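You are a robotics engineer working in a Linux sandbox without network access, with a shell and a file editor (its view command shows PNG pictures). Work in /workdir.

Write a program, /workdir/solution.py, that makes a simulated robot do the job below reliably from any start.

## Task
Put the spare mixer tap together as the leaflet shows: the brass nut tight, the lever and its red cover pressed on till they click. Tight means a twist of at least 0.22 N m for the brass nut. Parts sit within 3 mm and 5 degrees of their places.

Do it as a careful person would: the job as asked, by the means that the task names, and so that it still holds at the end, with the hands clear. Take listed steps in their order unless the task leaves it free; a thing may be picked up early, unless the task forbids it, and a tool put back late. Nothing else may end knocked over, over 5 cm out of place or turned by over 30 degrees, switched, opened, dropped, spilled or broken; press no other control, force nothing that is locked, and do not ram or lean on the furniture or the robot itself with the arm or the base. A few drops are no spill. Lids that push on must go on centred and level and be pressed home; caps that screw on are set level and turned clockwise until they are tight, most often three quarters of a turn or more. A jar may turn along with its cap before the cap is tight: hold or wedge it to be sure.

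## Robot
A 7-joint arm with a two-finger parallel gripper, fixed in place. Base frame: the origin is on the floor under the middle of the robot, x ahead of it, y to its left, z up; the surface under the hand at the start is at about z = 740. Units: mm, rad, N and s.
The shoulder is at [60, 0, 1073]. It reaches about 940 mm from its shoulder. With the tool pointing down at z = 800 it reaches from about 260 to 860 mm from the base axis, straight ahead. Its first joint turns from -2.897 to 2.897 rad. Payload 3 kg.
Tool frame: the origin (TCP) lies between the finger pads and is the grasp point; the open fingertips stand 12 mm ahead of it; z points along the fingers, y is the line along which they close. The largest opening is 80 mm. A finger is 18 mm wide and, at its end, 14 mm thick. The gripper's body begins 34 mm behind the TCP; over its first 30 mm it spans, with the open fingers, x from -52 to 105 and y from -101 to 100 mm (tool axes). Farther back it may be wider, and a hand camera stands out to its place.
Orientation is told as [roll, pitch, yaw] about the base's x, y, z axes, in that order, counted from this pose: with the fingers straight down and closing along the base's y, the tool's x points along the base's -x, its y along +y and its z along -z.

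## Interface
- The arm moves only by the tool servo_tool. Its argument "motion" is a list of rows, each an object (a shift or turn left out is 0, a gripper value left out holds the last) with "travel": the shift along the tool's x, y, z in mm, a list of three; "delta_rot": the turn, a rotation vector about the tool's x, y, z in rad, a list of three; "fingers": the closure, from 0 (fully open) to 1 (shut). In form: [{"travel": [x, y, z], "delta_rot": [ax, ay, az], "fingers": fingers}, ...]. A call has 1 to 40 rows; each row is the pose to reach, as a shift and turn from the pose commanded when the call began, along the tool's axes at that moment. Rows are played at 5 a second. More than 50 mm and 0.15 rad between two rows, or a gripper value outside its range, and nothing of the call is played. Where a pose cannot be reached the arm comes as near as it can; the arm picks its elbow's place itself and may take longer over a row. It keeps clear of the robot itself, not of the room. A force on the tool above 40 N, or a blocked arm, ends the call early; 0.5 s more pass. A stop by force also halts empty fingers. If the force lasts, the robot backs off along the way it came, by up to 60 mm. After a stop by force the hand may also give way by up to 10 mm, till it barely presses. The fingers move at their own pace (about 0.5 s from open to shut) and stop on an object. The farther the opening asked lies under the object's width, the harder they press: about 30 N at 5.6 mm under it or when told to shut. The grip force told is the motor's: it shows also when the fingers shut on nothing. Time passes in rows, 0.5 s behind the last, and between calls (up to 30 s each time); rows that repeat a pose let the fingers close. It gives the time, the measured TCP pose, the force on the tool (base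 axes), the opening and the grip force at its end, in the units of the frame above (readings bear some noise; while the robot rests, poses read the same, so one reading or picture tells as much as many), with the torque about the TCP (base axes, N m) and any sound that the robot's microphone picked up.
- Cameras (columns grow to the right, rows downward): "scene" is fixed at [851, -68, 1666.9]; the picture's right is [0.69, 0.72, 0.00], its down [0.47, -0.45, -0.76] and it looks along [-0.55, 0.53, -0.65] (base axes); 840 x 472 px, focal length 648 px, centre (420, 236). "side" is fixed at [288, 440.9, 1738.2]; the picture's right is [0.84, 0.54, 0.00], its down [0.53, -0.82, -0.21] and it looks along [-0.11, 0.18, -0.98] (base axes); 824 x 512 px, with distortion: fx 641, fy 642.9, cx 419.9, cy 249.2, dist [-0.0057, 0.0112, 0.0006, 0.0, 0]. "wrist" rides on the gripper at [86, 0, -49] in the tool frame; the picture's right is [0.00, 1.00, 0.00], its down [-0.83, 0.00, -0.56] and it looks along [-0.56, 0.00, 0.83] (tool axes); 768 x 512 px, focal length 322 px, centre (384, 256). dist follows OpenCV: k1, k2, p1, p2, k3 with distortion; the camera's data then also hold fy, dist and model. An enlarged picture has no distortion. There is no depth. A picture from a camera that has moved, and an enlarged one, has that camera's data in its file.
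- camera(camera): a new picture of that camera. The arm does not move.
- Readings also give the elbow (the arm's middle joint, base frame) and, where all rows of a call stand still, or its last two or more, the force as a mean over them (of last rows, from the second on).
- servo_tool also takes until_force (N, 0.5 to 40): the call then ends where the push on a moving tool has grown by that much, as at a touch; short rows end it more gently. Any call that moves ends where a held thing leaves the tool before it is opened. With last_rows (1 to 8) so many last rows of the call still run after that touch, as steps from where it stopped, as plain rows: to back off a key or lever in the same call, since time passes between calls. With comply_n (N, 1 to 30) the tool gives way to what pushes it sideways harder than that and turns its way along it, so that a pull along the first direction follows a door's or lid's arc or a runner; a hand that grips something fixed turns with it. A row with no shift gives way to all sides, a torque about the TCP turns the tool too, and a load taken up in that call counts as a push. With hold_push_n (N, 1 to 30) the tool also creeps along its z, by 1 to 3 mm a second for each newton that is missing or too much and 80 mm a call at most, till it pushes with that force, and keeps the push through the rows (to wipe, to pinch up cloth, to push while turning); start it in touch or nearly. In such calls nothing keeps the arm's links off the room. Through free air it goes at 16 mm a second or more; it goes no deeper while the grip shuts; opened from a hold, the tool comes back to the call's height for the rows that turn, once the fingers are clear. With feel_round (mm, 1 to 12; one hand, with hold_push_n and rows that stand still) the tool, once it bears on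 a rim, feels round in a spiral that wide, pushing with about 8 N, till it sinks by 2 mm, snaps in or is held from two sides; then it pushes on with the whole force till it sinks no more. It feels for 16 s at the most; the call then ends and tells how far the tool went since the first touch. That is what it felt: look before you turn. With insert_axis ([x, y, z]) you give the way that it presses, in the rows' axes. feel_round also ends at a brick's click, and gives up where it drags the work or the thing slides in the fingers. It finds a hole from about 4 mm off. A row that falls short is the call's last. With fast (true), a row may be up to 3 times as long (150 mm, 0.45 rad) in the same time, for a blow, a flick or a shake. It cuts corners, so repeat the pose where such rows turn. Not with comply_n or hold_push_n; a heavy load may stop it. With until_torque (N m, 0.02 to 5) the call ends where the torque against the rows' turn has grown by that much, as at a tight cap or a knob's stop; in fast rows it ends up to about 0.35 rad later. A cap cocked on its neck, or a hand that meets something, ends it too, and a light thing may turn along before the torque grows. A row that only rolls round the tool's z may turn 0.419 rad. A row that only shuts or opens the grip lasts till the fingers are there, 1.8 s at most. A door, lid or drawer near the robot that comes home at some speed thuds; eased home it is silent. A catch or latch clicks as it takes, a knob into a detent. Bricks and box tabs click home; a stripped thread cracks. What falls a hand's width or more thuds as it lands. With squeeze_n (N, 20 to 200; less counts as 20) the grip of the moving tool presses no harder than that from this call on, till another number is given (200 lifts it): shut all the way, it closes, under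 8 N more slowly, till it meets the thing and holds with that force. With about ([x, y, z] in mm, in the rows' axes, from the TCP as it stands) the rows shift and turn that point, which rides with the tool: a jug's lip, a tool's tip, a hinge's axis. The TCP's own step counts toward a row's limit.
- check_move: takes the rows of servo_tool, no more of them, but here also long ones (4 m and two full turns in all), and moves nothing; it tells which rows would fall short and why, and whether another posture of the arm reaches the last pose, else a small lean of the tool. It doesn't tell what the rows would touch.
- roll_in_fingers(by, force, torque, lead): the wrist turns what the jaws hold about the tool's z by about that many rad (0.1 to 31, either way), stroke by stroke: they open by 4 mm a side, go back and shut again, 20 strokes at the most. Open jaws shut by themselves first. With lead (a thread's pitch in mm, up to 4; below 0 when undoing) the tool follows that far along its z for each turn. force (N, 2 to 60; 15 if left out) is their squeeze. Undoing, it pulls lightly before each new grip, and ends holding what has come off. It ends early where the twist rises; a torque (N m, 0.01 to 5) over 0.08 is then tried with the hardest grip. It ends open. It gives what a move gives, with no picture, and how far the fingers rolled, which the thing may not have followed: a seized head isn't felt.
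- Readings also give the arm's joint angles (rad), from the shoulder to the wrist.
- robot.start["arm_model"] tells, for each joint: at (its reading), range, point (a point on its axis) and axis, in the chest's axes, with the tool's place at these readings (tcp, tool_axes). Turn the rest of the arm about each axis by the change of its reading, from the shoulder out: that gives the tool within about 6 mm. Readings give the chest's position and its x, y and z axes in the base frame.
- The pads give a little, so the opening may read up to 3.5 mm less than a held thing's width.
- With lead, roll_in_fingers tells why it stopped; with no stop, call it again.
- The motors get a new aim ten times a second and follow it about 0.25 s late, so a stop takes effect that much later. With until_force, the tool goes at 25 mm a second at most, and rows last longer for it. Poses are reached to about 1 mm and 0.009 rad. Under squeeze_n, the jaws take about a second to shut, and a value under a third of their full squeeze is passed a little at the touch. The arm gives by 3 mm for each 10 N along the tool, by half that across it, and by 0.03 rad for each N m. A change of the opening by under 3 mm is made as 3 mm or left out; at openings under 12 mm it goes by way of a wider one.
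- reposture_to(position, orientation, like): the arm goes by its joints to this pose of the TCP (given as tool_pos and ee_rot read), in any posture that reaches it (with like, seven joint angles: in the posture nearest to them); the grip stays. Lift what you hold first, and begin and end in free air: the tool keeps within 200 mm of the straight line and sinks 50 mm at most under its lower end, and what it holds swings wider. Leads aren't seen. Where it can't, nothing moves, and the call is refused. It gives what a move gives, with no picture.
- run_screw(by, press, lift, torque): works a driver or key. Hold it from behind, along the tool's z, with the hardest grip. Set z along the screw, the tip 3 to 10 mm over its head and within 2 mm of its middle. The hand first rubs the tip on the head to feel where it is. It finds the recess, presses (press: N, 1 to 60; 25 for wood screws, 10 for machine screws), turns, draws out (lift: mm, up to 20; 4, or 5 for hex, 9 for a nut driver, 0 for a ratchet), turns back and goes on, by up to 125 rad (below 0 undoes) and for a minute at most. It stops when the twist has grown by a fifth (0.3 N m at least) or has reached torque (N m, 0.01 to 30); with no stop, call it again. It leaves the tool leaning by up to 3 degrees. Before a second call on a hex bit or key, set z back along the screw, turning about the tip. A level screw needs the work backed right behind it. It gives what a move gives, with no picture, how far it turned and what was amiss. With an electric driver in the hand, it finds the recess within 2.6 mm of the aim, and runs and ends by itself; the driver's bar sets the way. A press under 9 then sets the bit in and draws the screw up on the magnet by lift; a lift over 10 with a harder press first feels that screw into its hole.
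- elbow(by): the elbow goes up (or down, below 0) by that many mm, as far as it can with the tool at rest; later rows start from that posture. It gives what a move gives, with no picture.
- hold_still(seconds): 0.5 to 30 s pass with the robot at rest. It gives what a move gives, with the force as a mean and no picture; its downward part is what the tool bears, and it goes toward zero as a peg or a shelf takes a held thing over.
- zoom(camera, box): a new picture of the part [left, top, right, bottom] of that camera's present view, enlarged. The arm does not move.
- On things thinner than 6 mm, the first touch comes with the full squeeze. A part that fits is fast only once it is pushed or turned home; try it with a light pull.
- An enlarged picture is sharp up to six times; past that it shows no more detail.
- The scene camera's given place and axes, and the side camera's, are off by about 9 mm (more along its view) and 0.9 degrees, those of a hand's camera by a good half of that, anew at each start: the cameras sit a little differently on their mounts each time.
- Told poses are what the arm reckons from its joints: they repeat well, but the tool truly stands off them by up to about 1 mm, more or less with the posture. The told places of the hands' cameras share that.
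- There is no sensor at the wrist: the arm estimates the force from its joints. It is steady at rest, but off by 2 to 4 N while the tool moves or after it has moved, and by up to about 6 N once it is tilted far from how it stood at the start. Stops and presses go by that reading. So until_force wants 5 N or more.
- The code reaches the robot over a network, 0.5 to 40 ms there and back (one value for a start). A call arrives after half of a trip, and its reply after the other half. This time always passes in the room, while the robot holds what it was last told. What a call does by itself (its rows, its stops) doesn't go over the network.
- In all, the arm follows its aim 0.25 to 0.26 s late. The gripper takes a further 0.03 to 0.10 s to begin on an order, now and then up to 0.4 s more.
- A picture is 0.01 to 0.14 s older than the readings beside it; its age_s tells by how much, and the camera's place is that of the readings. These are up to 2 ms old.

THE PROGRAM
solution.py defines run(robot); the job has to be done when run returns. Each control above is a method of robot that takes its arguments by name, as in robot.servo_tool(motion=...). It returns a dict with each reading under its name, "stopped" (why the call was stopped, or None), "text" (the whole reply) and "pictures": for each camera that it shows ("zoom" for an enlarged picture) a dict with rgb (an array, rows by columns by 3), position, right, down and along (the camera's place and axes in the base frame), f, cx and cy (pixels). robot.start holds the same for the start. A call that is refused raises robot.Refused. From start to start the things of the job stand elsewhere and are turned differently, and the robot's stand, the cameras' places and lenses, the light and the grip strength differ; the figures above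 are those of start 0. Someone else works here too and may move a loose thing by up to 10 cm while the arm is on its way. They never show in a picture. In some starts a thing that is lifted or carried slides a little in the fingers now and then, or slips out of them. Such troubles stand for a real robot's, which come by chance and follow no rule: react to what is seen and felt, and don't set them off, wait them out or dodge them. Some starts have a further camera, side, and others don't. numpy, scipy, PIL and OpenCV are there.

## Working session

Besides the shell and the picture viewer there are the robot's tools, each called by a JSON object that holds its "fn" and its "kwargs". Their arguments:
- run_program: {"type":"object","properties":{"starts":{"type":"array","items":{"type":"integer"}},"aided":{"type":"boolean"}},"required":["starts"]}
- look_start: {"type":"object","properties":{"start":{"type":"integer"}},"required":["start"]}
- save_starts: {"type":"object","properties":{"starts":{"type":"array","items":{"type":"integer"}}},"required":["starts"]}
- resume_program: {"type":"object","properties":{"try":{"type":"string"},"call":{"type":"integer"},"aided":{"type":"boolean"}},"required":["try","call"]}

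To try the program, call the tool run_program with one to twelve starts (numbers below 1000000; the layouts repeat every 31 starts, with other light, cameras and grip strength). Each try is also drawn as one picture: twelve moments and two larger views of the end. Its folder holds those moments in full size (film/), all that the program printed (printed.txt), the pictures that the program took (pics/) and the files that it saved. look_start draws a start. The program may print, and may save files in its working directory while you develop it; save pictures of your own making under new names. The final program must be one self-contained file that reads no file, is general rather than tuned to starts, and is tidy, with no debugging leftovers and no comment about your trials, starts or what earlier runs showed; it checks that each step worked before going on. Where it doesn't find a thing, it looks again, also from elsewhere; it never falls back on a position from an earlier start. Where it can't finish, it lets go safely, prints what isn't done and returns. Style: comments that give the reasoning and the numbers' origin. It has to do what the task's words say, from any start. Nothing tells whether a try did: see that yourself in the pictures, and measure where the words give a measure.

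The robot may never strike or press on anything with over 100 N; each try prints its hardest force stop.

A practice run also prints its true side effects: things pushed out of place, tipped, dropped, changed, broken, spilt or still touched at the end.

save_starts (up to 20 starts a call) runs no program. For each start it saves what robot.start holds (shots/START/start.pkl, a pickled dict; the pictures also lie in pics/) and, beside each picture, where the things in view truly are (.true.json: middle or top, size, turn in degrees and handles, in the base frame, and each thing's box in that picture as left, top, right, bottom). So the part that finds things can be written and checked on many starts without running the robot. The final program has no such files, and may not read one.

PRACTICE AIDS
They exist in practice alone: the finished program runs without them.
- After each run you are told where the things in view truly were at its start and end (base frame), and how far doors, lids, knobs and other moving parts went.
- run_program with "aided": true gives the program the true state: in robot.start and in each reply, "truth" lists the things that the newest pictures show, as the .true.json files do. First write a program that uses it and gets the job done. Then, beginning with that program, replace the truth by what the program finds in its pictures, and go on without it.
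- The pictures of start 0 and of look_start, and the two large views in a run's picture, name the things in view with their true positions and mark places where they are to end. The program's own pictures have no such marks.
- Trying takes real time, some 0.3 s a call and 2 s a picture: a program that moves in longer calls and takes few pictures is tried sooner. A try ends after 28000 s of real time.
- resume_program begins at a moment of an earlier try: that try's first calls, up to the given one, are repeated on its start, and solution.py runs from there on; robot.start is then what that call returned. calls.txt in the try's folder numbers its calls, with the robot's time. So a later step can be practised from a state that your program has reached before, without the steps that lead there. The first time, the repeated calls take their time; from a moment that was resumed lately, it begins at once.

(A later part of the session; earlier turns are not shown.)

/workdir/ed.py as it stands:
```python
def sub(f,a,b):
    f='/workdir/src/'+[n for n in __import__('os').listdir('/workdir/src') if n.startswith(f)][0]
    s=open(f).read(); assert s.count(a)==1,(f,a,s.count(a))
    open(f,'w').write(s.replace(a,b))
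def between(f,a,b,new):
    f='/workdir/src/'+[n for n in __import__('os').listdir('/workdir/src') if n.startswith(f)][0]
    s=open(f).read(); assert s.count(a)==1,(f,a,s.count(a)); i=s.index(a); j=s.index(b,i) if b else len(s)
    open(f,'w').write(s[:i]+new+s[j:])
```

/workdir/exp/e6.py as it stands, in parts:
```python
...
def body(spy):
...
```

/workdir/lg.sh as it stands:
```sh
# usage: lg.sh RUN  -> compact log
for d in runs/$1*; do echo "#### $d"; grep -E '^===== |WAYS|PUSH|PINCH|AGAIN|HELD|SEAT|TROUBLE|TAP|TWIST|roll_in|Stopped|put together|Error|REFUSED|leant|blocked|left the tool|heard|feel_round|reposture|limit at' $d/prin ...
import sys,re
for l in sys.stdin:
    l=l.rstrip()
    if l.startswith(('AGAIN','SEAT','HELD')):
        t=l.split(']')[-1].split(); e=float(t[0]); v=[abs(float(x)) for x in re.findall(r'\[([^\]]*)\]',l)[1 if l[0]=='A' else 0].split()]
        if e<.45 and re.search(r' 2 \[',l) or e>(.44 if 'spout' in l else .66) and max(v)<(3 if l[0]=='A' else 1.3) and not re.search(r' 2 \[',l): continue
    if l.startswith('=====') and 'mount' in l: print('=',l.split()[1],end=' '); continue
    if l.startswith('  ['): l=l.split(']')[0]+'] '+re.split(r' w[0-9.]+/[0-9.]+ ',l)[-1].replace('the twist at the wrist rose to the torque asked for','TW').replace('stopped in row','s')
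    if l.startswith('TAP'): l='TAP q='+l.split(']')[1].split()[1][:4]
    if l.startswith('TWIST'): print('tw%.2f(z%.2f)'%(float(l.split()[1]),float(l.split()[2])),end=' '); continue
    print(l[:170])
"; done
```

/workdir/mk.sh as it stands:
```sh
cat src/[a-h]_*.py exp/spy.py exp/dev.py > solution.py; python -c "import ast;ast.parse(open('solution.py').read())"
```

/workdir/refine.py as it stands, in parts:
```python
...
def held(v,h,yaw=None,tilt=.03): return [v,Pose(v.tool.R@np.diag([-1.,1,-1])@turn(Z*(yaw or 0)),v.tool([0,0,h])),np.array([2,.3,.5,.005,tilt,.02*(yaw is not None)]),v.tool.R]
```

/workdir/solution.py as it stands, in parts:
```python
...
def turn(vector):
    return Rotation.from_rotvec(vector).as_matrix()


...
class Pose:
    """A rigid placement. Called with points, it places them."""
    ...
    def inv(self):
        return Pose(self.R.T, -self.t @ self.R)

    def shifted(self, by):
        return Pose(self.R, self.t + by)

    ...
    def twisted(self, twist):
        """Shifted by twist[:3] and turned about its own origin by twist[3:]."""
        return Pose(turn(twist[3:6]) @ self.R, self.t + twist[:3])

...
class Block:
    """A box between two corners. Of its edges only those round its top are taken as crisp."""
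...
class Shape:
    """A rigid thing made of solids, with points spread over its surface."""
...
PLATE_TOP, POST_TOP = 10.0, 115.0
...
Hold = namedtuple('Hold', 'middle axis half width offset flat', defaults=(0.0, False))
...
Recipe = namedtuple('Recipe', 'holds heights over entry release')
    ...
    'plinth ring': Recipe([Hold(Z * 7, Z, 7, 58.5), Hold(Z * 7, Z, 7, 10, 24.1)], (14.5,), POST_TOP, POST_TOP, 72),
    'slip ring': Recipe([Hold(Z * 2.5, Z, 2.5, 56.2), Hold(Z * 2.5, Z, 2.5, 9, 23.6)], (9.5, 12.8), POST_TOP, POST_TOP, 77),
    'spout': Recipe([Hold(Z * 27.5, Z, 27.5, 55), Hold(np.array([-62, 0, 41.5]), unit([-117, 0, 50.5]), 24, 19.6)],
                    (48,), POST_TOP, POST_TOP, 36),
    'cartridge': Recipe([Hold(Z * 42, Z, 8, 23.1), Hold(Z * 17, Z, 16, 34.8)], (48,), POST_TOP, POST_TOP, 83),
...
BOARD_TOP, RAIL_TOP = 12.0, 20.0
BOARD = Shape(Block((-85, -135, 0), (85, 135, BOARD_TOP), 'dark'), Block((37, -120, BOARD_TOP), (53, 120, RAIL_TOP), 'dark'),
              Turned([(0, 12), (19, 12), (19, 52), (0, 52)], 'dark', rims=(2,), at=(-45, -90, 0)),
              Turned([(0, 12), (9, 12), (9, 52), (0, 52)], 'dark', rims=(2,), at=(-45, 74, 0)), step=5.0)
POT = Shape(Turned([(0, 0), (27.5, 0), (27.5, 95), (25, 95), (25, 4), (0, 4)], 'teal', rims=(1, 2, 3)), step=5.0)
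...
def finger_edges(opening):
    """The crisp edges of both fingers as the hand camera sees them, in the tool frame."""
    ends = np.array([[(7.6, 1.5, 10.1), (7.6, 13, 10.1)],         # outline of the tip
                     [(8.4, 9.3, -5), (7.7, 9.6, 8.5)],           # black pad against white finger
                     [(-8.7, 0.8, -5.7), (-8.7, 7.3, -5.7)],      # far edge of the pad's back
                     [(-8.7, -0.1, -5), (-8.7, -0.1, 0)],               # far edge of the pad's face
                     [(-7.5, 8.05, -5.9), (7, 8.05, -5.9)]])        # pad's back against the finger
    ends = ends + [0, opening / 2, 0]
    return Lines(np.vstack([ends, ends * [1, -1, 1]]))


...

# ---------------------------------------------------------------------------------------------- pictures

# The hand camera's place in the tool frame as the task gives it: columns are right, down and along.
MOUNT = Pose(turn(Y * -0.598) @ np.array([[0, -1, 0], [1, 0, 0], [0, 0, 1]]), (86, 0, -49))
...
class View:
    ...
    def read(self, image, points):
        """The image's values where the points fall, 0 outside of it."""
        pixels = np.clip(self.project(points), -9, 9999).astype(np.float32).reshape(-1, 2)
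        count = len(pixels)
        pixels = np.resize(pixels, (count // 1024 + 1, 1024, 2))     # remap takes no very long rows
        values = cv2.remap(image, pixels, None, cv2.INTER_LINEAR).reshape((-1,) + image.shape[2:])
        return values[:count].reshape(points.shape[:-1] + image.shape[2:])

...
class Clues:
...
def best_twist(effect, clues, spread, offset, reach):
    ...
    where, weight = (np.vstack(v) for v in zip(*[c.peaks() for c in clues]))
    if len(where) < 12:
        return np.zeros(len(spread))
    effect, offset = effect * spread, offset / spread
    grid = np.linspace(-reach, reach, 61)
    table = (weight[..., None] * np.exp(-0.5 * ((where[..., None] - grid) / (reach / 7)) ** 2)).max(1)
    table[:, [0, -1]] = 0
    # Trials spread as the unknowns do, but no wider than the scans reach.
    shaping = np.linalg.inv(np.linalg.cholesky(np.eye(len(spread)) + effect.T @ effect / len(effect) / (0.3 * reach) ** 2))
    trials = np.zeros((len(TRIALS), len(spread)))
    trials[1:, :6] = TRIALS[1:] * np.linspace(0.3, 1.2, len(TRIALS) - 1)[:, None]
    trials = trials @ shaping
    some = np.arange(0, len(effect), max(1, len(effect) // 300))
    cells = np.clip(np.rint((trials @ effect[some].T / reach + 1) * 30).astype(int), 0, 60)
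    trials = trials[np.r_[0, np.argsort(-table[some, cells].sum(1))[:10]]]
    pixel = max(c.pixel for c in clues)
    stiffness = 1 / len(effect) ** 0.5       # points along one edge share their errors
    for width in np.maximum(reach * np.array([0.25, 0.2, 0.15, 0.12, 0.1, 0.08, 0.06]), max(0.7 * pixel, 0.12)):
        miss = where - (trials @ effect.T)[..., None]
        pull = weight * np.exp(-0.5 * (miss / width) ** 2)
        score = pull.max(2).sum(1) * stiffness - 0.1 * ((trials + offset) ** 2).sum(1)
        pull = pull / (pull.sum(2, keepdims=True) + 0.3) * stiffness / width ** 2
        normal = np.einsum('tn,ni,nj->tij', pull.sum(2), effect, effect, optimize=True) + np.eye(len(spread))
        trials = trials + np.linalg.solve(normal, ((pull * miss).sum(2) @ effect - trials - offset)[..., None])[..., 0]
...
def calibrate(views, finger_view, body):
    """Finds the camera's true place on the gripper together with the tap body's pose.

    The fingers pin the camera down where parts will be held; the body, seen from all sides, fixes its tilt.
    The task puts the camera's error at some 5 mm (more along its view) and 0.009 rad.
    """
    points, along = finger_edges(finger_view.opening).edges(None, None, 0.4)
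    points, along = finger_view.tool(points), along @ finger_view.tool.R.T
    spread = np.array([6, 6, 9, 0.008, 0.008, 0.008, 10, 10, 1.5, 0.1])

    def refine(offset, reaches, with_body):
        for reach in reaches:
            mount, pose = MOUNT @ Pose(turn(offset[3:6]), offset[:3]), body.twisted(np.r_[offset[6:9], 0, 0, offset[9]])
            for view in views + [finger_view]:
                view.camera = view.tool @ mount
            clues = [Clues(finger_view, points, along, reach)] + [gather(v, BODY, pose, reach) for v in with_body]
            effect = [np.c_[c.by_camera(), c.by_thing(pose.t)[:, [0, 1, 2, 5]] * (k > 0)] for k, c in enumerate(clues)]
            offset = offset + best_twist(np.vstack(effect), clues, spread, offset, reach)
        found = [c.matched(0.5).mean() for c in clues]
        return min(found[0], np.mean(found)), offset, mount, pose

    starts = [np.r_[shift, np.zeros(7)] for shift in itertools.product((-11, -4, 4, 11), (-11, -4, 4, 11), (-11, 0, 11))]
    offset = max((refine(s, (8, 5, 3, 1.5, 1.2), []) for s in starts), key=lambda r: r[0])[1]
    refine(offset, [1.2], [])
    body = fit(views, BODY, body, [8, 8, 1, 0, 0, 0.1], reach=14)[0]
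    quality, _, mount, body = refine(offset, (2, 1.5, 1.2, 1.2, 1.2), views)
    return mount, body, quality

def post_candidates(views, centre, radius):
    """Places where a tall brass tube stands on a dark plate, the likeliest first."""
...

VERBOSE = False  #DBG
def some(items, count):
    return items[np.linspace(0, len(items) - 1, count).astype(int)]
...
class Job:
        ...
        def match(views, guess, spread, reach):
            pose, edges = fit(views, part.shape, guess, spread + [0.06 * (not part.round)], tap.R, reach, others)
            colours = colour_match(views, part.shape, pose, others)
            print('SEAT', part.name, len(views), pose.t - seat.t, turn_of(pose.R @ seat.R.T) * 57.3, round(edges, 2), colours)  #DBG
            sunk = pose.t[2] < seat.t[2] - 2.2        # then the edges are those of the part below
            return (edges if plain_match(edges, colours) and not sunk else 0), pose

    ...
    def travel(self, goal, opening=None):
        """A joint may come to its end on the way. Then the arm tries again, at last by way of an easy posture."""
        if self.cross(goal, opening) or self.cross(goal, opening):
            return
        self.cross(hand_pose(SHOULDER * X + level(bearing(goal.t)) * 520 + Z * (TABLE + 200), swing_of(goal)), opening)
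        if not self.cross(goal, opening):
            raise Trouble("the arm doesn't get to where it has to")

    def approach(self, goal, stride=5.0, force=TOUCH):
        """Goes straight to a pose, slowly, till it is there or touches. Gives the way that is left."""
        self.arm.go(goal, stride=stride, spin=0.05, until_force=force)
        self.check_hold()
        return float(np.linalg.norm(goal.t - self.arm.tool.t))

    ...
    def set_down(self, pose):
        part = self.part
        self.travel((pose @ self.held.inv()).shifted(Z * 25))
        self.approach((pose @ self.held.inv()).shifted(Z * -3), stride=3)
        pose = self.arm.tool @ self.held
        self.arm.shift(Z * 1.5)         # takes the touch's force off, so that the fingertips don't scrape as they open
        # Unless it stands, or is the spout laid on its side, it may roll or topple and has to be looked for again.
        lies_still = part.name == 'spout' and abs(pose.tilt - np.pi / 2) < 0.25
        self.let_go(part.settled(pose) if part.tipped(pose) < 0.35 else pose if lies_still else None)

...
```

```bash
cd /workdir && cat > /tmp/e1.py <<'EOF'
import sys; sys.path.insert(0,'/workdir')
from ed import *
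sub('h','''        part = self.part
        self.travel((pose @ self.held.inv()).shifted(Z * 25))
        self.approach((pose @ self.held.inv()).shifted(Z * -3), stride=3)
''','''        part, tool = self.part, pose @ self.held.inv()
        self.travel(tool.shifted(Z * 25))
        if self.approach(tool.shifted(Z * 3), stride=3) < 1.5 and not self.arm.stopped:
            self.approach(tool.shifted(Z * -3), stride=1.2)     # the bench is hard, and a stop comes 0.25 s late
''')
sub('b','''    'slip ring': Recipe([Hold(Z * 2.5, Z, 2.5, 56.2), Hold(Z * 2.5, Z, 2.5, 9, 23.6)], (9.5, 12.8), POST_TOP, POST_TOP, 77),
''','''    'slip ring': Recipe([Hold(Z * 2.5, Z, 2.5, 56.2), Hold(Z * 2.5, Z, 2.5, 9, 23.6)],
                        (9.5, 12.8), POST_TOP, POST_TOP, 77),
''')
sub('b','''BOARD = Shape(Block((-85, -135, 0), (85, 135, BOARD_TOP), 'dark'), Block((37, -120, BOARD_TOP), (53, 120, RAIL_TOP), 'dark'),
''','''BOARD = Shape(Block((-85, -135, 0), (85, 135, BOARD_TOP), 'dark'),
              Block((37, -120, BOARD_TOP), (53, 120, RAIL_TOP), 'dark'),
''')
sub('b','''                     [(-8.7, -0.1, -5), (-8.7, -0.1, 0)],               # far edge of the pad's face''','''                     [(-8.7, -0.1, -5), (-8.7, -0.1, 0)],         # far edge of the pad's face''')
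sub('b','''[(-7.5, 8.05, -5.9), (7, 8.05, -5.9)]])        # pad's''','''[(-7.5, 8.05, -5.9), (7, 8.05, -5.9)]])      # pad's''')
sub('c','''    shaping = np.linalg.inv(np.linalg.cholesky(np.eye(len(spread)) + effect.T @ effect / len(effect) / (0.3 * reach) ** 2))
''','''    narrowing = np.eye(len(spread)) + effect.T @ effect / len(effect) / (0.3 * reach) ** 2
''')
sub('c','''    trials = trials @ shaping
''','''    trials = trials @ np.linalg.inv(np.linalg.cholesky(narrowing))
''')
sub('c','''    some = np.arange(0, len(effect), max(1, len(effect) // 300))
    cells = np.clip(np.rint((trials @ effect[some].T / reach + 1) * 30).astype(int), 0, 60)
    trials = trials[np.r_[0, np.argsort(-table[some, cells].sum(1))[:10]]]
''','''    sample = np.arange(0, len(effect), max(1, len(effect) // 300))
    cells = np.clip(np.rint((trials @ effect[sample].T / reach + 1) * 30).astype(int), 0, 60)
    trials = trials[np.r_[0, np.argsort(-table[sample, cells].sum(1))[:10]]]
''')
sub('c','''    starts = [np.r_[shift, np.zeros(7)] for shift in itertools.product((-11, -4, 4, 11), (-11, -4, 4, 11), (-11, 0, 11))]
    offset = max((refine(s, (8, 5, 3, 1.5, 1.2), []) for s in starts), key=lambda r: r[0])[1]
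    refine(offset, [1.2], [])
''','''    shifts = itertools.product((-11, -4, 4, 11), (-11, -4, 4, 11), (-11, 0, 11))
    offset = max((refine(np.r_[s, np.zeros(7)], (8, 5, 3, 1.5, 1.2), []) for s in shifts), key=lambda r: r[0])[1]
    refine(offset, [1.2], [])       # leaves the views' cameras at the best of these
''')
sub('c','''            mount, pose = MOUNT @ Pose(turn(offset[3:6]), offset[:3]), body.twisted(np.r_[offset[6:9], 0, 0, offset[9]])
''','''            mount = MOUNT @ Pose(turn(offset[3:6]), offset[:3])
            pose = body.twisted(np.r_[offset[6:9], 0, 0, offset[9]])
''')
sub('c','''    return mount, body, quality
''','''    return mount, body, quality

''') 
sub('c','''
# ---------------------------------------------------------------------------------------------- pictures''','''

# ---------------------------------------------------------------------------------------------- pictures''')
sub('f','''VERBOSE = False  #DBG
def some''','''VERBOSE = False  #DBG
def some''')
EOF
python /tmp/e1.py
cat > mkfinal.py <<'EOF'
import glob, re, ast, sys
text = ''.join(open(f).read() for f in sorted(glob.glob('/workdir/src/[a-h]_*.py')))
text = '\n'.join(l for l in text.split('\n') if not l.endswith('#DBG'))
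tree = ast.parse(text)
out = sys.argv[1] if len(sys.argv) > 1 else '/workdir/solution.py'
open(out, 'w').write(text)
lines = text.split('\n')
for k, l in enumerate(lines, 1):
    if len(l) > 120: print('long', k, len(l))
    if l != l.rstrip(): print('trail', k)
    if re.match(r'(def|class|@|# ---)', l) and not lines[k-2].startswith(('@',)):
        blanks = 0
        while lines[k - 2 - blanks] == '': blanks += 1
        if blanks != 2 and not lines[k-2-blanks].startswith('# ---'): print('blanks', k, blanks, l[:40])
words = re.findall(r'\w+', text)
from collections import Counter
c = Counter(words)
for n in ast.walk(tree):
    names = []
    if isinstance(n, (ast.FunctionDef, ast.ClassDef)): names = [n.name]
    elif isinstance(n, (ast.Import, ast.ImportFrom)): names = [(a.asname or a.name) for a in n.names]
    for name in names:
        if c[name] < 2 and not name.startswith('__'): print('unused', name)
loads = {n.id for n in ast.walk(tree) if isinstance(n, ast.Name) and isinstance(n.ctx, ast.Load)}
aloads = {n.attr for n in ast.walk(tree) if isinstance(n, ast.Attribute) and isinstance(n.ctx, ast.Load)}
for n in ast.walk(tree):
    if isinstance(n, ast.Attribute) and isinstance(n.ctx, ast.Store) and n.attr not in aloads: print('attr unused', n.attr, n.lineno)
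    if isinstance(n, ast.FunctionDef):
        l = {m.id for m in ast.walk(n) if isinstance(m, ast.Name) and isinstance(m.ctx, ast.Load)}
        for m in ast.walk(n):
            if isinstance(m, ast.Name) and isinstance(m.ctx, ast.Store) and m.id not in l and m.id != '_': print('local unused', m.id, m.lineno)
        for a in n.args.args:
            if a.arg not in l and a.arg != 'self': print('arg unused', a.arg, n.name, n.lineno)
        if n.name not in loads and n.name not in aloads and not n.name.startswith('__') and n.name != 'run': print('func unused', n.name)
for n in tree.body:
    if isinstance(n, ast.Assign):
        for m in ast.walk(n):
            if isinstance(m, ast.Name) and isinstance(m.ctx, ast.Store) and m.id not in loads: print('global unused', m.id)
print(len(lines), 'lines')
EOF
python mkfinal.py /tmp/final.py; grep -n 'print(' /tmp/final.py; grep -nE '\b(trial|trials|run|runs|start|starts|earlier|tried|try)\b' /tmp/final.py | grep -E '#|"""' | cut -c1-170
```

```text
blanks 377 3 # --------------------------------------
arg unused eye edges 232
arg unused up edges 232
2003 lines
1990:            print(f"The hand isn't clear: {trouble}.")
1999:        print('The tap is put together.')
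2001:        print(f'Stopped: {trouble}. Not done: {", ".join(LEAFLET[job.step:])}.')
345:# What else stands on the bench. The rings start on the board's rail, the spout at times on its two pegs.
509:        # Three parallel scans, so that grain and edges that run another way count for little.
1109:        # Seen from aside, a leaflet's top covers bench beyond its ends. There the border of the paper runs steeply.
1337:            # A pad spans 9 to each side and from -7 to 12 along the finger. A slanting axis runs out at its corner.
```

```bash
cd /workdir && python - <<'EOF'
p='src/b_shapes.py'; s=open(p).read(); open(p,'w').write(s.rstrip('\n')+'\n')
EOF
python mkfinal.py /tmp/final.py; sh mk.sh
```

```text
arg unused eye edges 232
arg unused up edges 232
2002 lines
```

{"fn": "run_program", "kwargs": {"starts": [202,203,204,205,206,195,197,199]}}

```text
start 202: the program ran to its end; ended at 690 s after 341 calls; force stops 0; side effects: none; picture: runs/034_start202/film.png
truly, at the start (base frame, mm): base seal middle [345.0, 502.0, 762.0], turned -43.0 degrees; plinth ring middle [668.0, 498.0, 747.0], turned 116.0 degrees; slip ring middle [406.0, 569.0, 762.0], turned -43.0 degrees; swivel spout middle [329.0, 617.0, 797.0], turned -133.0 degrees; slip ring middle [467.0, 635.0, 762.0], turned -43.0 degrees; tap cartridge middle [584.0, 642.0, 774.0], turned -156.0 degrees; dome cover middle [767.0, 291.0, 758.0], turned 72.0 degrees; brass nut middle [423.0, 361.0, 748.0], turned -159.0 degrees; spare tap lever middle [582.0, 351.0, 758.0], turned 65.0 degrees; screw cover middle [685.0, 266.0, 746.0], turned -13.0 degrees
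truly, at the end (base frame, mm): base seal middle [529.0, 486.0, 754.0], turned -156.0 degrees; plinth ring middle [529.0, 487.0, 764.0], turned 124.0 degrees; slip ring middle [529.0, 486.0, 774.0], turned -132.0 degrees; swivel spout middle [477.0, 539.0, 819.0], turned -45.0 degrees; slip ring middle [529.0, 487.0, 835.0], turned -62.0 degrees; tap cartridge middle [529.0, 486.0, 859.0], turned -165.0 degrees; dome cover middle [528.0, 486.0, 856.0], turned 87.0 degrees; brass nut middle [529.0, 486.0, 855.0], turned -179.0 degrees; spare tap lever middle [502.0, 513.0, 895.0], turned -44.0 degrees; screw cover middle [529.0, 486.0, 908.0], turned 11.0 degrees; tap parts board middle [373.0, 599.0, 766.0], turned -43.0 degrees; tap leaflet middle [776.0, 668.0, 873.0], turned -46.0 degrees
=========================================================================================================================================================================================================================================================================================================================================================================================================================================================================================================================================================================================================================================================================================================================================================================================================================================================================================================================================================================================================================================================================================================================================================================================================================================================================================================================================================================================================================================================================================================================================================================================================================================================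==========================================================================================================================================================================================================================================================================================================================================================================================================================================================================================================================================================================================================================================================================================================================================================================================================================================================================================================================================

start 203: the program ran to its end; ended at 587 s after 296 calls; force stops 0; side effects: none; picture: runs/034_start203/film.png
truly, at the start (base frame, mm): base seal middle [529.0, -120.0, 762.0], turned -101.0 degrees; plinth ring middle [589.0, -517.0, 747.0], turned 42.0 degrees; slip ring middle [618.0, -136.0, 762.0], turned -101.0 degrees; swivel spout middle [525.0, 6.0, 771.0], turned -164.0 degrees; slip ring middle [706.0, -153.0, 762.0], turned -101.0 degrees; tap cartridge middle [439.0, -513.0, 774.0], turned -33.0 degrees; dome cover middle [564.0, -390.0, 758.0], turned 25.0 degrees; brass nut middle [784.0, -291.0, 748.0], turned 170.0 degrees; spare tap lever middle [741.0, -524.0, 758.0], turned 23.0 degrees; screw cover middle [415.0, -358.0, 746.0], turned 175.0 degrees
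truly, at the end (base frame, mm): base seal middle [618.0, -280.0, 755.0], turned -112.0 degrees; plinth ring middle [618.0, -280.0, 764.0], turned 61.0 degrees; slip ring middle [618.0, -280.0, 774.0], turned -120.0 degrees; swivel spout middle [618.0, -206.0, 819.0], turned -90.0 degrees; slip ring middle [618.0, -280.0, 835.0], turned 67.0 degrees; tap cartridge middle [618.0, -280.0, 859.0], turned -8.0 degrees; dome cover middle [618.0, -279.0, 856.0], turned 65.0 degrees; brass nut middle [618.0, -280.0, 855.0], turned 137.0 degrees; spare tap lever middle [618.0, -242.0, 895.0], turned -90.0 degrees; screw cover middle [618.0, -280.0, 908.0], turned -168.0 degrees; tap parts board middle [626.0, -92.0, 766.0], turned -101.0 degrees; tap leaflet middle [937.0, -280.0, 873.0], turned -90.0 degrees
================================================================================================================================================================================================================================================================================================================================================================================================================================================================================================================================================================================================================================================================================================================================================================================================================================================================================================================================================================================================================================================================================================================================================================================================================================================================================================================================================================================================================================================================================================================================================================================================================================================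===================================================================================================================================================================================================================================================================================================================================================================================================================================================================================================================================================================================================================================================================================================================================================================================================================================================================================================================================================

start 204: the program ran to its end; ended at 599 s after 299 calls; force stops 0; side effects: none; picture: runs/034_start204/film.png
truly, at the start (base frame, mm): base seal middle [365.0, 423.0, 762.0], turned -57.0 degrees; plinth ring middle [686.0, 451.0, 747.0], turned -11.0 degrees; slip ring middle [440.0, 472.0, 762.0], turned -57.0 degrees; swivel spout middle [378.0, 539.0, 797.0], turned -147.0 degrees; slip ring middle [516.0, 521.0, 762.0], turned -57.0 degrees; tap cartridge middle [561.0, 115.0, 774.0], turned 122.0 degrees; dome cover middle [483.0, 287.0, 758.0], turned -114.0 degrees; brass nut middle [516.0, 191.0, 748.0], turned 20.0 degrees; spare tap lever middle [660.0, 330.0, 758.0], turned -54.0 degrees; screw cover middle [593.0, 469.0, 746.0], turned 57.0 degrees; tap parts board middle [416.0, 510.0, 766.0], turned -57.0 degrees
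truly, at the end (base frame, mm): base seal middle [564.0, 381.0, 754.0], turned 177.0 degrees; plinth ring middle [564.0, 380.0, 764.0], turned -27.0 degrees; slip ring middle [565.0, 381.0, 774.0], turned -140.0 degrees; swivel spout middle [512.0, 433.0, 819.0], turned -45.0 degrees; slip ring middle [564.0, 381.0, 835.0], turned -72.0 degrees; tap cartridge middle [564.0, 380.0, 859.0], turned 144.0 degrees; dome cover middle [564.0, 381.0, 856.0], turned -114.0 degrees; brass nut middle [564.0, 380.0, 855.0], turned 12.0 degrees; spare tap lever middle [537.0, 406.0, 895.0], turned -44.0 degrees; screw cover middle [564.0, 380.0, 908.0], turned 49.0 degrees; tap parts board middle [416.0, 510.0, 766.0], turned -57.0 degrees; tap leaflet middle [757.0, 611.0, 873.0], turned -47.0 degrees
===========================================================================================================================================================================================================================================================================================================================================================================================================================================================================================================================================================================================================================================================================================================================================================================================================================================================================================================================================================================================================================================================================================================================================================================================================================================================================================================================================================================================================================================================================================================================================================================================================================================================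========================================================================================================================================================================================================================================================================================================================================================================================================================================================================================================================================================================================================================================================================================================================================================================================================================================================================================================================================

start 205: the program ran to its end; ended at 559 s after 279 calls; force stops 0; side effects: none; picture: runs/034_start205/film.png
truly, at the start (base frame, mm): base seal middle [9.0, 536.0, 762.0], turned -2.0 degrees; plinth ring middle [303.0, 549.0, 747.0], turned 79.0 degrees; slip ring middle [11.0, 626.0, 762.0], turned -2.0 degrees; swivel spout middle [-79.0, 612.0, 797.0], turned -92.0 degrees; slip ring middle [14.0, 716.0, 762.0], turned -2.0 degrees; tap cartridge middle [305.0, 674.0, 774.0], turned 111.0 degrees; dome cover middle [513.0, 514.0, 758.0], turned -10.0 degrees; brass nut middle [169.0, 731.0, 748.0], turned -170.0 degrees; spare tap lever middle [144.0, 483.0, 758.0], turned 80.0 degrees; screw cover middle [397.0, 625.0, 746.0], turned 143.0 degrees; tap parts board middle [-33.0, 627.0, 766.0], turned -2.0 degrees; rail knob middle [-195.0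, 578.0, 752.0], turned 0.0 degrees; cutlery pot middle [-225.0, 673.0, 787.0], turned 0.0 degrees; rail knob middle [-255.0, 578.0, 752.0], turned 0.0 degrees
truly, at the end (base frame, mm): base seal middle [180.0, 618.0, 754.0], turned -139.0 degrees; plinth ring middle [180.0, 618.0, 764.0], turned 67.0 degrees; slip ring middle [181.0, 618.0, 774.0], turned -96.0 degrees; swivel spout middle [106.0, 618.0, 819.0], turned 0.0 degrees; slip ring middle [180.0, 618.0, 835.0], turned -179.0 degrees; tap cartridge middle [180.0, 618.0, 859.0], turned 128.0 degrees; dome cover middle [180.0, 618.0, 856.0], turned 25.0 degrees; brass nut middle [180.0, 618.0, 855.0], turned 15.0 degrees; spare tap lever middle [142.0, 618.0, 895.0], turned 0.0 degrees; screw cover middle [180.0, 618.0, 908.0], turned 160.0 degrees; tap parts board middle [-34.0, 627.0, 766.0], turned -2.0 degrees; tap leaflet middle [180.0, 937.0, 873.0], turned 0.0 degrees
===================================================================================================================================================================================================================================================================================================================================================================================================================================================================================================================================================================================================================================================================================================================================================================================================================================================================================================================================================================================================================================================================================================================================================================================================================================================================================================================================================================================================================================================================================================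================================================================================================================================================================================================================================================================================================================================================================================================================================================================================================================================================================================================================================================================================================================================================================================================================================================================================================================================================================================================================================================================================================

start 206: the program ran to its end; ended at 708 s after 339 calls; force stops 0; side effects: none; picture: runs/034_start206/film.png
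truly, at the start (base frame, mm): base seal middle [400.0, 503.0, 762.0], turned -49.0 degrees; plinth ring middle [554.0, 111.0, 747.0], turned 48.0 degrees; slip ring middle [468.0, 562.0, 762.0], turned -49.0 degrees; swivel spout middle [346.0, 669.0, 765.0], turned -167.0 degrees; slip ring middle [537.0, 620.0, 762.0], turned -49.0 degrees; tap cartridge middle [769.0, 408.0, 774.0], turned -158.0 degrees; dome cover middle [411.0, 303.0, 758.0], turned -27.0 degrees; brass nut middle [678.0, 284.0, 748.0], turned -104.0 degrees; spare tap lever middle [842.0, 341.0, 758.0], turned 69.0 degrees; screw cover middle [694.0, 361.0, 746.0], turned -37.0 degrees
truly, at the end (base frame, mm): base seal middle [528.0, 416.0, 754.0], turned -68.0 degrees; plinth ring middle [529.0, 416.0, 764.0], turned 67.0 degrees; slip ring middle [529.0, 416.0, 774.0], turned -60.0 degrees; swivel spout middle [476.0, 468.0, 819.0], turned -45.0 degrees; slip ring middle [529.0, 416.0, 835.0], turned -60.0 degrees; tap cartridge middle [529.0, 416.0, 859.0], turned -150.0 degrees; dome cover middle [529.0, 416.0, 856.0], turned -24.0 degrees; brass nut middle [529.0, 416.0, 855.0], turned -105.0 degrees; spare tap lever middle [502.0, 442.0, 895.0], turned -45.0 degrees; screw cover middle [529.0, 416.0, 908.0], turned -26.0 degrees; tap parts board middle [439.0, 596.0, 766.0], turned -49.0 degrees; tap leaflet middle [754.0, 641.0, 873.0], turned -45.0 degrees
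================================================================================================================================================================================================================================================================================================================================================================================================================================================================================================================================================================================================================================================================================================================================================================================================================================================================================================================================================================================================================================================================================================================================================================================================================================================================================================================================================================================================================================================================================================================================================================================================================================================================================================================================================================================================================================================================================================================================================================================================================================================================================================================================================================================================================================================================================================================================================================================================================================================================================================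===================================================================================================

start 195: the program ran to its end; ended at 592 s after 295 calls; force stops 0; side effects: none; picture: runs/034_start195/film.png
truly, at the start (base frame, mm): base seal middle [26.0, 540.0, 762.0], turned -7.0 degrees; plinth ring middle [355.0, 762.0, 747.0], turned 138.0 degrees; slip ring middle [37.0, 629.0, 762.0], turned -7.0 degrees; swivel spout middle [-54.0, 624.0, 797.0], turned -97.0 degrees; slip ring middle [48.0, 719.0, 762.0], turned -7.0 degrees; tap cartridge middle [147.0, 704.0, 774.0], turned -174.0 degrees; dome cover middle [258.0, 765.0, 758.0], turned -64.0 degrees; brass nut middle [200.0, 472.0, 748.0], turned -168.0 degrees; spare tap lever middle [459.0, 633.0, 758.0], turned 97.0 degrees; screw cover middle [540.0, 727.0, 746.0], turned -26.0 degrees; tap parts board middle [-8.0, 635.0, 766.0], turned -7.0 degrees; rail knob middle [-145.0, 578.0, 752.0], turned 0.0 degrees
truly, at the end (base frame, mm): base seal middle [231.0, 618.0, 755.0], turned -112.0 degrees; plinth ring middle [230.0, 617.0, 764.0], turned 145.0 degrees; slip ring middle [231.0, 618.0, 774.0], turned -105.0 degrees; swivel spout middle [156.0, 618.0, 819.0], turned 0.0 degrees; slip ring middle [230.0, 618.0, 835.0], turned -73.0 degrees; tap cartridge middle [231.0, 618.0, 859.0], turned -9.0 degrees; dome cover middle [230.0, 618.0, 856.0], turned -42.0 degrees; brass nut middle [230.0, 618.0, 855.0], turned 171.0 degrees; spare tap lever middle [193.0, 618.0, 895.0], turned 0.0 degrees; screw cover middle [231.0, 618.0, 908.0], turned -10.0 degrees; tap leaflet middle [230.0, 937.0, 873.0], turned 0.0 degrees; tap parts board middle [-8.0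, 635.0, 766.0], turned -7.0 degrees
===========================================================================================================================================================================================================================================================================================================================================================================================================================================================================================================================================================================================================================================================================================================================================================================================================================================================================================================================================================================================================================================================================================================================================================================================================================================================================================================================================================================================================================================================================================================================================================================================================================================================================================================================================================================================================================================================================================================================================================================================================================================================================================================================================================================================================================================================================================================================================================================================================================================================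========================================================================================================================================

start 197: the program ran to its end; ended at 533 s after 277 calls; force stops 0; side effects: none; picture: runs/034_start197/film.png
truly, at the start (base frame, mm): base seal middle [351.0, 474.0, 762.0], turned -48.0 degrees; plinth ring middle [795.0, 196.0, 747.0], turned -152.0 degrees; slip ring middle [418.0, 534.0, 762.0], turned -48.0 degrees; swivel spout middle [293.0, 601.0, 779.0], turned 29.0 degrees; slip ring middle [485.0, 594.0, 762.0], turned -48.0 degrees; tap cartridge middle [412.0, 327.0, 774.0], turned -123.0 degrees; dome cover middle [646.0, 356.0, 758.0], turned -142.0 degrees; brass nut middle [492.0, 271.0, 748.0], turned 104.0 degrees; spare tap lever middle [742.0, 317.0, 758.0], turned 62.0 degrees; screw cover middle [606.0, 461.0, 746.0], turned 143.0 degrees; tap parts board middle [388.0, 568.0, 766.0], turned -48.0 degrees; rail knob middle [235.0, 653.0, 752.0], turned -45.0 degrees; cutlery pot middle [281.0, 741.0, 787.0], turned -45.0 degrees; rail knob middle [193.0, 695.0, 752.0], turned -45.0 degrees
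truly, at the end (base frame, mm): base seal middle [528.0, 416.0, 755.0], turned -67.0 degrees; plinth ring middle [529.0, 416.0, 764.0], turned -125.0 degrees; slip ring middle [529.0, 415.0, 774.0], turned -89.0 degrees; swivel spout middle [477.0, 468.0, 819.0], turned -45.0 degrees; slip ring middle [529.0, 416.0, 835.0], turned 144.0 degrees; tap cartridge middle [529.0, 416.0, 859.0], turned -126.0 degrees; dome cover middle [529.0, 416.0, 856.0], turned -123.0 degrees; brass nut middle [529.0, 416.0, 855.0], turned 93.0 degrees; spare tap lever middle [502.0, 442.0, 895.0], turned -45.0 degrees; screw cover middle [529.0, 416.0, 908.0], turned 147.0 degrees; tap leaflet middle [681.0, 660.0, 873.0], turned -50.0 degrees; tap parts board middle [388.0, 568.0, 766.0], turned -48.0 degrees
=========================================================================================================================================================================================================================================================================================================================================================================================================================================================================================================================================================================================================================================================================================================================================================================================================================================================================================================================================================================================================================================================================================================================================================================================================================================================================================================================================================================================================================================================================================================================================================================================================================================================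==========================================================================================================================================================================================================================================================================================================================================================================================================================================================================================================================================================================================================================================================================================================================================================================================================================================================================================================================================

start 199: the program ran to its end; ended at 1193 s after 553 calls; force stops 0; side effects: none; picture: runs/034_start199/film.png
truly, at the start (base frame, mm): base seal middle [285.0, 604.0, 762.0], turned -55.0 degrees; plinth ring middle [591.0, 466.0, 747.0], turned -125.0 degrees; slip ring middle [358.0, 656.0, 762.0], turned -55.0 degrees; swivel spout middle [300.0, 847.0, 760.0], turned -135.0 degrees; slip ring middle [432.0, 708.0, 762.0], turned -55.0 degrees; tap cartridge middle [691.0, 270.0, 774.0], turned 14.0 degrees; dome cover middle [408.0, 335.0, 758.0], turned -34.0 degrees; brass nut middle [553.0, 573.0, 748.0], turned 130.0 degrees; spare tap lever middle [752.0, 358.0, 758.0], turned -5.0 degrees; screw cover middle [432.0, 260.0, 746.0], turned -38.0 degrees
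truly, at the end (base frame, mm): base seal middle [458.0, 487.0, 754.0], turned -72.0 degrees; plinth ring middle [458.0, 486.0, 764.0], turned -113.0 degrees; slip ring middle [459.0, 486.0, 774.0], turned -72.0 degrees; swivel spout middle [406.0, 539.0, 819.0], turned -45.0 degrees; slip ring middle [458.0, 487.0, 835.0], turned -70.0 degrees; tap cartridge middle [458.0, 486.0, 859.0], turned 42.0 degrees; dome cover middle [458.0, 487.0, 856.0], turned -28.0 degrees; brass nut middle [458.0, 486.0, 855.0], turned 85.0 degrees; spare tap lever middle [431.0, 512.0, 895.0], turned -44.0 degrees; screw cover middle [458.0, 486.0, 908.0], turned -25.0 degrees; tap leaflet middle [684.0, 712.0, 873.0], turned -45.0 degrees; tap parts board middle [332.0, 693.0, 766.0], turned -55.0 degrees
============================================================================================================================================================================================================================================================================================================================================================================================================================================================================================================================================================================================================================================================================================================================================================================================================================================================================================================================================================================================================================================================================================================================================================================================================================================================================================================================================================================================================================================================================================================================================================================================================================================================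=======================================================================================================================================================================================================================================================================================================================================================================================================================================================================================================================================================================================================================================================================================================================================================================================================================================================================================================================================
```

```bash
cd /workdir && sh lg.sh 034 | cut -c1-190 | head -150
```

```text
#### runs/034_start195
TAP q=0.82
= 0 ===== 1 plinth ring [384.91 456.1  740.11] [ 0.24  0.31 14.06] 74.5
= 1 = 2 ===== 3 red cover [491.15 445.55 740.02] [ 0.01  0.02 15.97] 33.8
= 3 = 4 = 5 = 6   [187] fingers rolled: 17.977 | strokes: 7
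  [191] fingers rolled: 2.862 | strokes: 4 | stopped: TW
tw0.52(z0.12) = 7 = 8   [270] heard: snap | s 13: FORCE
SEAT lever 2 [ 0.27  0.16 -0.  ] [-0.26 -0.05  0.05] 0.73 0.8715827465057373
= 9   [292] heard: snap | s 15: FORCE
The tap is put together.
#### runs/034_start197
TAP q=0.83
= 0 = 1 = 2 ===== 3 red cover [618.17 157.64 740.1 ] [ 0. -0. 13.] 33.8
= 3 = 4 = 5 = 6   [170] fingers rolled: 17.977 | strokes: 7
  [174] fingers rolled: 1.117 | strokes: 3 | stopped: TW
tw0.53(z-0.14) = 7 = 8   [249] heard: snap | s 13: FORCE
SEAT lever 2 [0.14 0.04 0.14] [-0.15 -0.02 -0.05] 0.74 0.8801975250244141
= 9   [274] heard: snap | s 13: FORCE
The tap is put together.
#### runs/034_start199
TAP q=0.81
= 0 SEAT base seal 1 [-0.4  -0.27 -0.72] [ 0.18 -0.3  -0.  ] 0.2 0.04067428410053253
SEAT base seal 2 [ 0.2   0.15 72.59] [-1.56 -7.19  0.67] 0.75 0.9514557123184204
SEAT base seal 2 [ 0.5   0.02 71.2 ] [-4.1  -7.93  0.25] 0.83 0.9249128103256226
SEAT base seal 2 [ 0.5   0.03 71.06] [-4.1  -7.91  0.06] 0.83 0.9140731692314148
SEAT base seal 2 [ 0.51  0.05 70.94] [-4.09 -7.89  0.02] 0.83 0.9084678888320923
SEAT base seal 2 [ 0.52  0.06 70.82] [-4.08 -7.87 -0.1 ] 0.83 0.9048483967781067
= 1   [60] s 7: the held thing left the tool; the commanded pose is now the measured one
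TROUBLE the plinth ring slipped in the fingers
WAYS plinth ring [(1, 0.81, 0.01, [591.0, 466.0, 746.0]), (1, 0.81, 0.01, [591.0, 466.0, 746.0]), (1, 0.42, 3.14, [591.0, 466.0, 746.0]), (1, 0.41, 3.14, [591.0, 466.0, 7
= 1 = 2 ===== 3 spout [ 46.23 503.38 770.37] [0.66 4.98 3.34] 71
===== 3 spout [175.13 563.18 746.66] [ 1.24  3.   48.76] 71
AGAIN spout [ 43.57 504.73 772.96] [-3.    1.39 -1.91] [-0.06  0.05 -0.03] 0.44 0.9000536799430847
TROUBLE the spout lies 8 mm from where it was
===== 3 spout [172.88 426.03 746.66] [ 0.54  1.31 48.49] 71
AGAIN spout [ 42.75 501.09 773.5 ] [-0.82 -3.65  0.54] [-0.01  0.05  0.01] 0.48 0.8792689442634583
===== 3 slip ring [560.42 331.04 742.11] [ 0.31  0.24 12.06] 72.2
===== 3 lever [724.65 103.92 740.  ] [ 0.39  0.   19.06] 59
= 3 AGAIN spout [166.78 425.44 748.31] [-5.66 -1.    1.65] [-0.01 -0.01 -0.06] 0.63 0.9911063313484192
= 4 = 5 = 6   [260] fingers rolled: 17.977 | strokes: 7
  [266] fingers rolled: 3.997 | strokes: 5
  [270] fingers rolled: 0.367 | strokes: 2 | stopped: TW
tw0.49(z-0.15) = 7 = 8   [335] heard: thud | s 23: the held thing left the tool; the commanded pose is now the measured one
TROUBLE the lever slipped in the fingers
WAYS lever [(1, 0.68, 2.76, [491.0, 687.0, 756.0]), (0, 0.38, 3.0, [492.0, 686.0, 758.0]), (0, 0.29, 1.55, [491.0, 685.0, 759.0]), (0, 0.19, 0.27, [495.0, 687.0, 747.0])]
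===== 8 lever [ 91.93 507.36 769.52] [ 0.29 -0.17 -2.43] 59
WAYS lever [(1, 0.88, 2.79, [131.0, 515.0, 756.0]), (1, 0.87, 2.79, [131.0, 515.0, 757.0]), (0, 0.31, 1.32, [132.0, 510.0, 770.0]), (0, 0.23, 1.72, [132.0, 514.0, 756.0])
===== 8 lever [159.43 472.65 800.15] [1.03 2.49 0.67] 59
  [399] heard: thud | s 20: the held thing left the tool; the commanded pose is now the measured one
TROUBLE the lever slipped in the fingers
WAYS lever [(1, 0.77, 2.76, [136.0, 532.0, 756.0]), (1, 0.47, 3.01, [136.0, 532.0, 757.0]), (0, 0.28, 1.56, [136.0, 530.0, 761.0]), (0, 0.21, 0.4, [126.0, 539.0, 767.0])]
===== 8 lever [146.01 530.2  781.81] [-0.15 -0.36  2.94] 59
TROUBLE the arm doesn't get to where it has to
===== 8 lever [146.01 530.2  781.81] [-0.15 -0.36  2.94] 59
TROUBLE the arm doesn't get to where it has to
===== 8 lever [130.52 508.03 768.17] [-45.24  -1.65  18.36] 33.8
WAYS lever [(1, 0.72, 2.76, [112.0, 413.0, 756.0]), (1, 0.67, 2.77, [111.0, 413.0, 756.0]), (0, 0.27, 1.56, [108.0, 413.0, 759.0]), (0, 0.26, 0.12, [106.0, 417.0, 759.0])
===== 8 lever [169.19 500.81 807.13] [0.54 1.31 1.51] 59
WAYS lever [(1, 0.68, 0.0, [184.0, 389.0, 757.0]), (1, 0.68, 0.0, [184.0, 389.0, 757.0]), (0, 0.19, 2.92, [180.0, 393.0, 759.0]), (0, 0.19, 2.92, [180.0, 393.0, 759.0])]
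= 8   [525] heard: snap | s 13: FORCE
SEAT lever 2 [-0.29 -0.1   0.15] [-0.01 -0.21  0.65] 0.69 0.887840986251831
= 9   [550] heard: snap | s 13: FORCE
The tap is put together.
#### runs/034_start202
TAP q=0.79
= 0   [40] heard: thud
= 1 = 2 ===== 3 slip ring [473.47 201.62 740.1 ] [-0. -0. 13.] 72.2
===== 3 cartridge [667.19 125.41 740.  ] [ 0.45  0.59 48.24] 39.1
= 3 = 4   [141] heard: thud | s 12: the held thing left the tool; the commanded pose is now the measured one
TROUBLE the slip ring slipped in the fingers
WAYS slip ring [(1, 0.89, 0.0, [511.0, 303.0, 744.0]), (1, 0.89, 0.0, [511.0, 303.0, 744.0]), (1, 0.89, 0.0, [511.0, 302.0, 745.0]), (1, 0.89, 0.01, [511.0, 302.0, 745.0]
= 4 = 5 = 6   [215] fingers rolled: 17.802 | strokes: 7
  [219] fingers rolled: 1.536 | strokes: 3 | stopped: TW
tw0.40(z-0.01) = 7   [263] s 7: the held thing left the tool; the commanded pose is now the measured one
TROUBLE the dome cover slipped in the fingers
WAYS dome cover [(1, 0.72, 0.01, [767.0, 295.0, 757.0]), (1, 0.72, 0.01, [767.0, 295.0, 757.0]), (0, 0.27, 3.11, [765.0, 295.0, 754.0]), (0, 0.26, 3.11, [765.0, 295.0, 75
= 7 = 8   [317] heard: snap | s 15: FORCE
SEAT lever 2 [0.18 0.09 0.34] [-0.18 -0.04  0.35] 0.68 0.8703017234802246
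= 9   [338] heard: snap | s 16: FORCE
The tap is put together.
#### runs/034_start203
TAP q=0.81
= 0 SEAT base seal 1 [-0.58  0.12 -0.71] [-0.33 -0.15  0.  ] 0.25 0.09447669982910156
SEAT base seal 2 [ 0.78 -0.46 69.6 ] [-2.6  -9.02 -0.01] 0.81 0.9581034183502197
SEAT base seal 2 [ 0.79 -0.47 69.42] [-2.51 -8.82  0.  ] 0.81 0.9377992153167725
SEAT base seal 2 [ 0.79 -0.47 69.26] [-2.41 -8.66  0.02] 0.81 0.9381805062294006
SEAT base seal 2 [ 0.8  -0.48 69.09] [-2.32 -8.48  0.06] 0.81 0.9389880895614624
SEAT base seal 2 [ 0.81 -0.47 68.9 ] [-2.18 -8.27  0.11] 0.81 0.9389722347259521
SEAT base seal 2 [-0.02 -0.57 93.25] [-28.9   25.62  86.12] 0.45 0.22982046008110046
= 1 = 2 ===== 3 lever [ 499.7  -239.83  740.  ] [-60.67   1.9   32.43] 33.8
= 3 = 4 = 5 = 6   [182] fingers rolled: 17.977 | strokes: 7
  [189] fingers rolled: 1.1 | strokes: 3 | stopped: TW
tw0.56(z0.04) = 7 = 8   [269] heard: snap | s 17: FORCE
SEAT lever 2 [ 0.16  0.01 -0.08] [-0.23  0.08  0.01] 0.7 0.888558030128479
= 9   [293] heard: snap | s 13: FORCE
The tap is put together.
#### runs/034_start204
TAP q=0.78
= 0 SEAT base seal 1 [-0.39  0.28 -0.42] [ 0.11 -0.2  -0.  ] 0.23 0.06245466321706772
SEAT base seal 2 [ 0.19  0.03 71.58] [-5.16  5.86 -0.14] 0.82 0.9408864974975586
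SEAT base seal 2 [ 0.11 -0.05 70.96] [-5.95  6.72 -0.05] 0.86 0.9111645221710205
SEAT base seal 2 [ 0.13 -0.04 70.83] [-5.92  6.71 -0.04] 0.86 0.9049252271652222
SEAT base seal 2 [ 0.14 -0.02 70.71] [-5.89  6.7  -0.03] 0.86 0.8938930630683899
SEAT base seal 2 [ 0.15 -0.01 70.58] [-5.86  6.69 -0.03] 0.86 0.8833337426185608
= 1 = 2 SEAT slip ring 1 [0.12 0.37 0.33] [-0.13  0.24  0.  ] 0.64 0.22339534759521484
===== 3 slip ring [697.02  61.7  741.1 ] [ 0. -0. 12.] 72.2
===== 3 red cover [652.94 181.16 740.1 ] [ 0. -0. 13.] 33.8
= 3 = 4 HELD slip ring [ 0.19  0.02 -1.35] [-0.11 -0.05 -0.  ] 0.79
= 5 = 6   [194] fingers rolled: 17.977 | strokes: 7
  [198] fingers rolled: 0.733 | strokes: 2 | stopped: TW
tw0.63(z-0.13) = 7 = 8   [273] heard: snap | s 16: FORCE
SEAT lever 2 [ 0.15 -0.14  0.08] [-0.08 -0.19  0.57] 0.72 0.8848357200622559
= 9   [296] heard: snap | s 11: FORCE
The tap is put together.
#### runs/034_start205
TAP q=0.81
= 0 SEAT base seal 1 [-0.39 -0.57 -0.95] [ 0.41 -0.2  -0.  ] 0.23 0.13982386887073517
SEAT base seal 2 [ 0.19 -0.52 62.53] [-4.11 -7.71  0.32] 0.87 0.9398113489151001
SEAT base seal 2 [ 0.19 -0.51 62.4 ] [-4.08 -7.72  0.15] 0.87 0.9357507228851318
SEAT base seal 2 [ 0.18 -0.49 62.26] [-4.06 -7.68  0.06] 0.87 0.9302781820297241
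SEAT base seal 2 [ 0.18 -0.47 62.12] [-4.04 -7.65 -0.03] 0.87 0.923606276512146
SEAT base seal 2 [ 0.18 -0.46 61.98] [-4.03 -7.62 -0.01] 0.87 0.918352484703064
= 1 = 2 = 3 = 4 HELD slip ring [ 0.05 -0.15  4.61] [-0.02  0.41 -0.02] 0.81
= 5 = 6   [170] fingers rolled: 17.977 | strokes: 7
  [177] fingers rolled: 3.089 | strokes: 4 | stopped: TW
tw0.48(z-0.08) = 7 HELD dome cover [-0.49 -0.14  0.08] [ 0.03  2.23 -0.  ] 0.33
HELD dome cover [ 0.52 -0.11  8.67] [-0.07  0.25 -0.21] 0.76
= 8   [249] heard: snap | s 13: FORCE
SEAT lever 2 [-0.06 -0.02 -0.09] [-0.08 -0.19  0.08] 0.75 0.8749222755432129
= 9   [276] heard: snap | s 13: FORCE
The tap is put together.
#### runs/034_start206
TAP q=0.78
= 0 = 1 HELD plinth ring [0.   0.03 5.29] [-0.1   0.21  0.  ] 0.68
= 2 ===== 3 spout [113.99 461.48 767.47] [-0.  5.  6.] 71
===== 3 spout [228.51 381.91 746.66] [ 0.37  1.37 54.49] 71
AGAIN spout [113.96 455.33 767.02] [ 0.3  -6.5   0.44] [0.01 0.06 0.05] 0.56 0.9469387531280518
===== 3 red cover [543.71 190.85 740.1 ] [ 0. -0. 13.] 33.8
===== 3 cartridge [690.13 111.95 740.  ] [ 0.19  0.34 48.06] 39.1
===== 3 lever [579.83  92.33 740.  ] [-75.39   0.96  35.3 ] 33.8
= 3 = 4 = 5 = 6   [226] fingers rolled: 17.977 | strokes: 7
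  [233] fingers rolled: 3.997 | strokes: 7
  [237] fingers rolled: 0.017 | strokes: 2 | stopped: TW
tw0.39(z-0.00) = 7 = 8   [309] heard: snap | s 18: FORCE
SEAT lever 2 [ 0.23 -0.3   0.21] [ 0.14 -0.01 -0.01] 0.66 0.8832908272743225
= 9   [336] heard: snap | s 14: FORCE
The tap is put together.
```

```bash
cd /workdir && cat src/[a-h]_*.py exp/spy.py exp/stress.py > solution.py && python -c "import ast;ast.parse(open('solution.py').read())"
```

```text
(no output)
```

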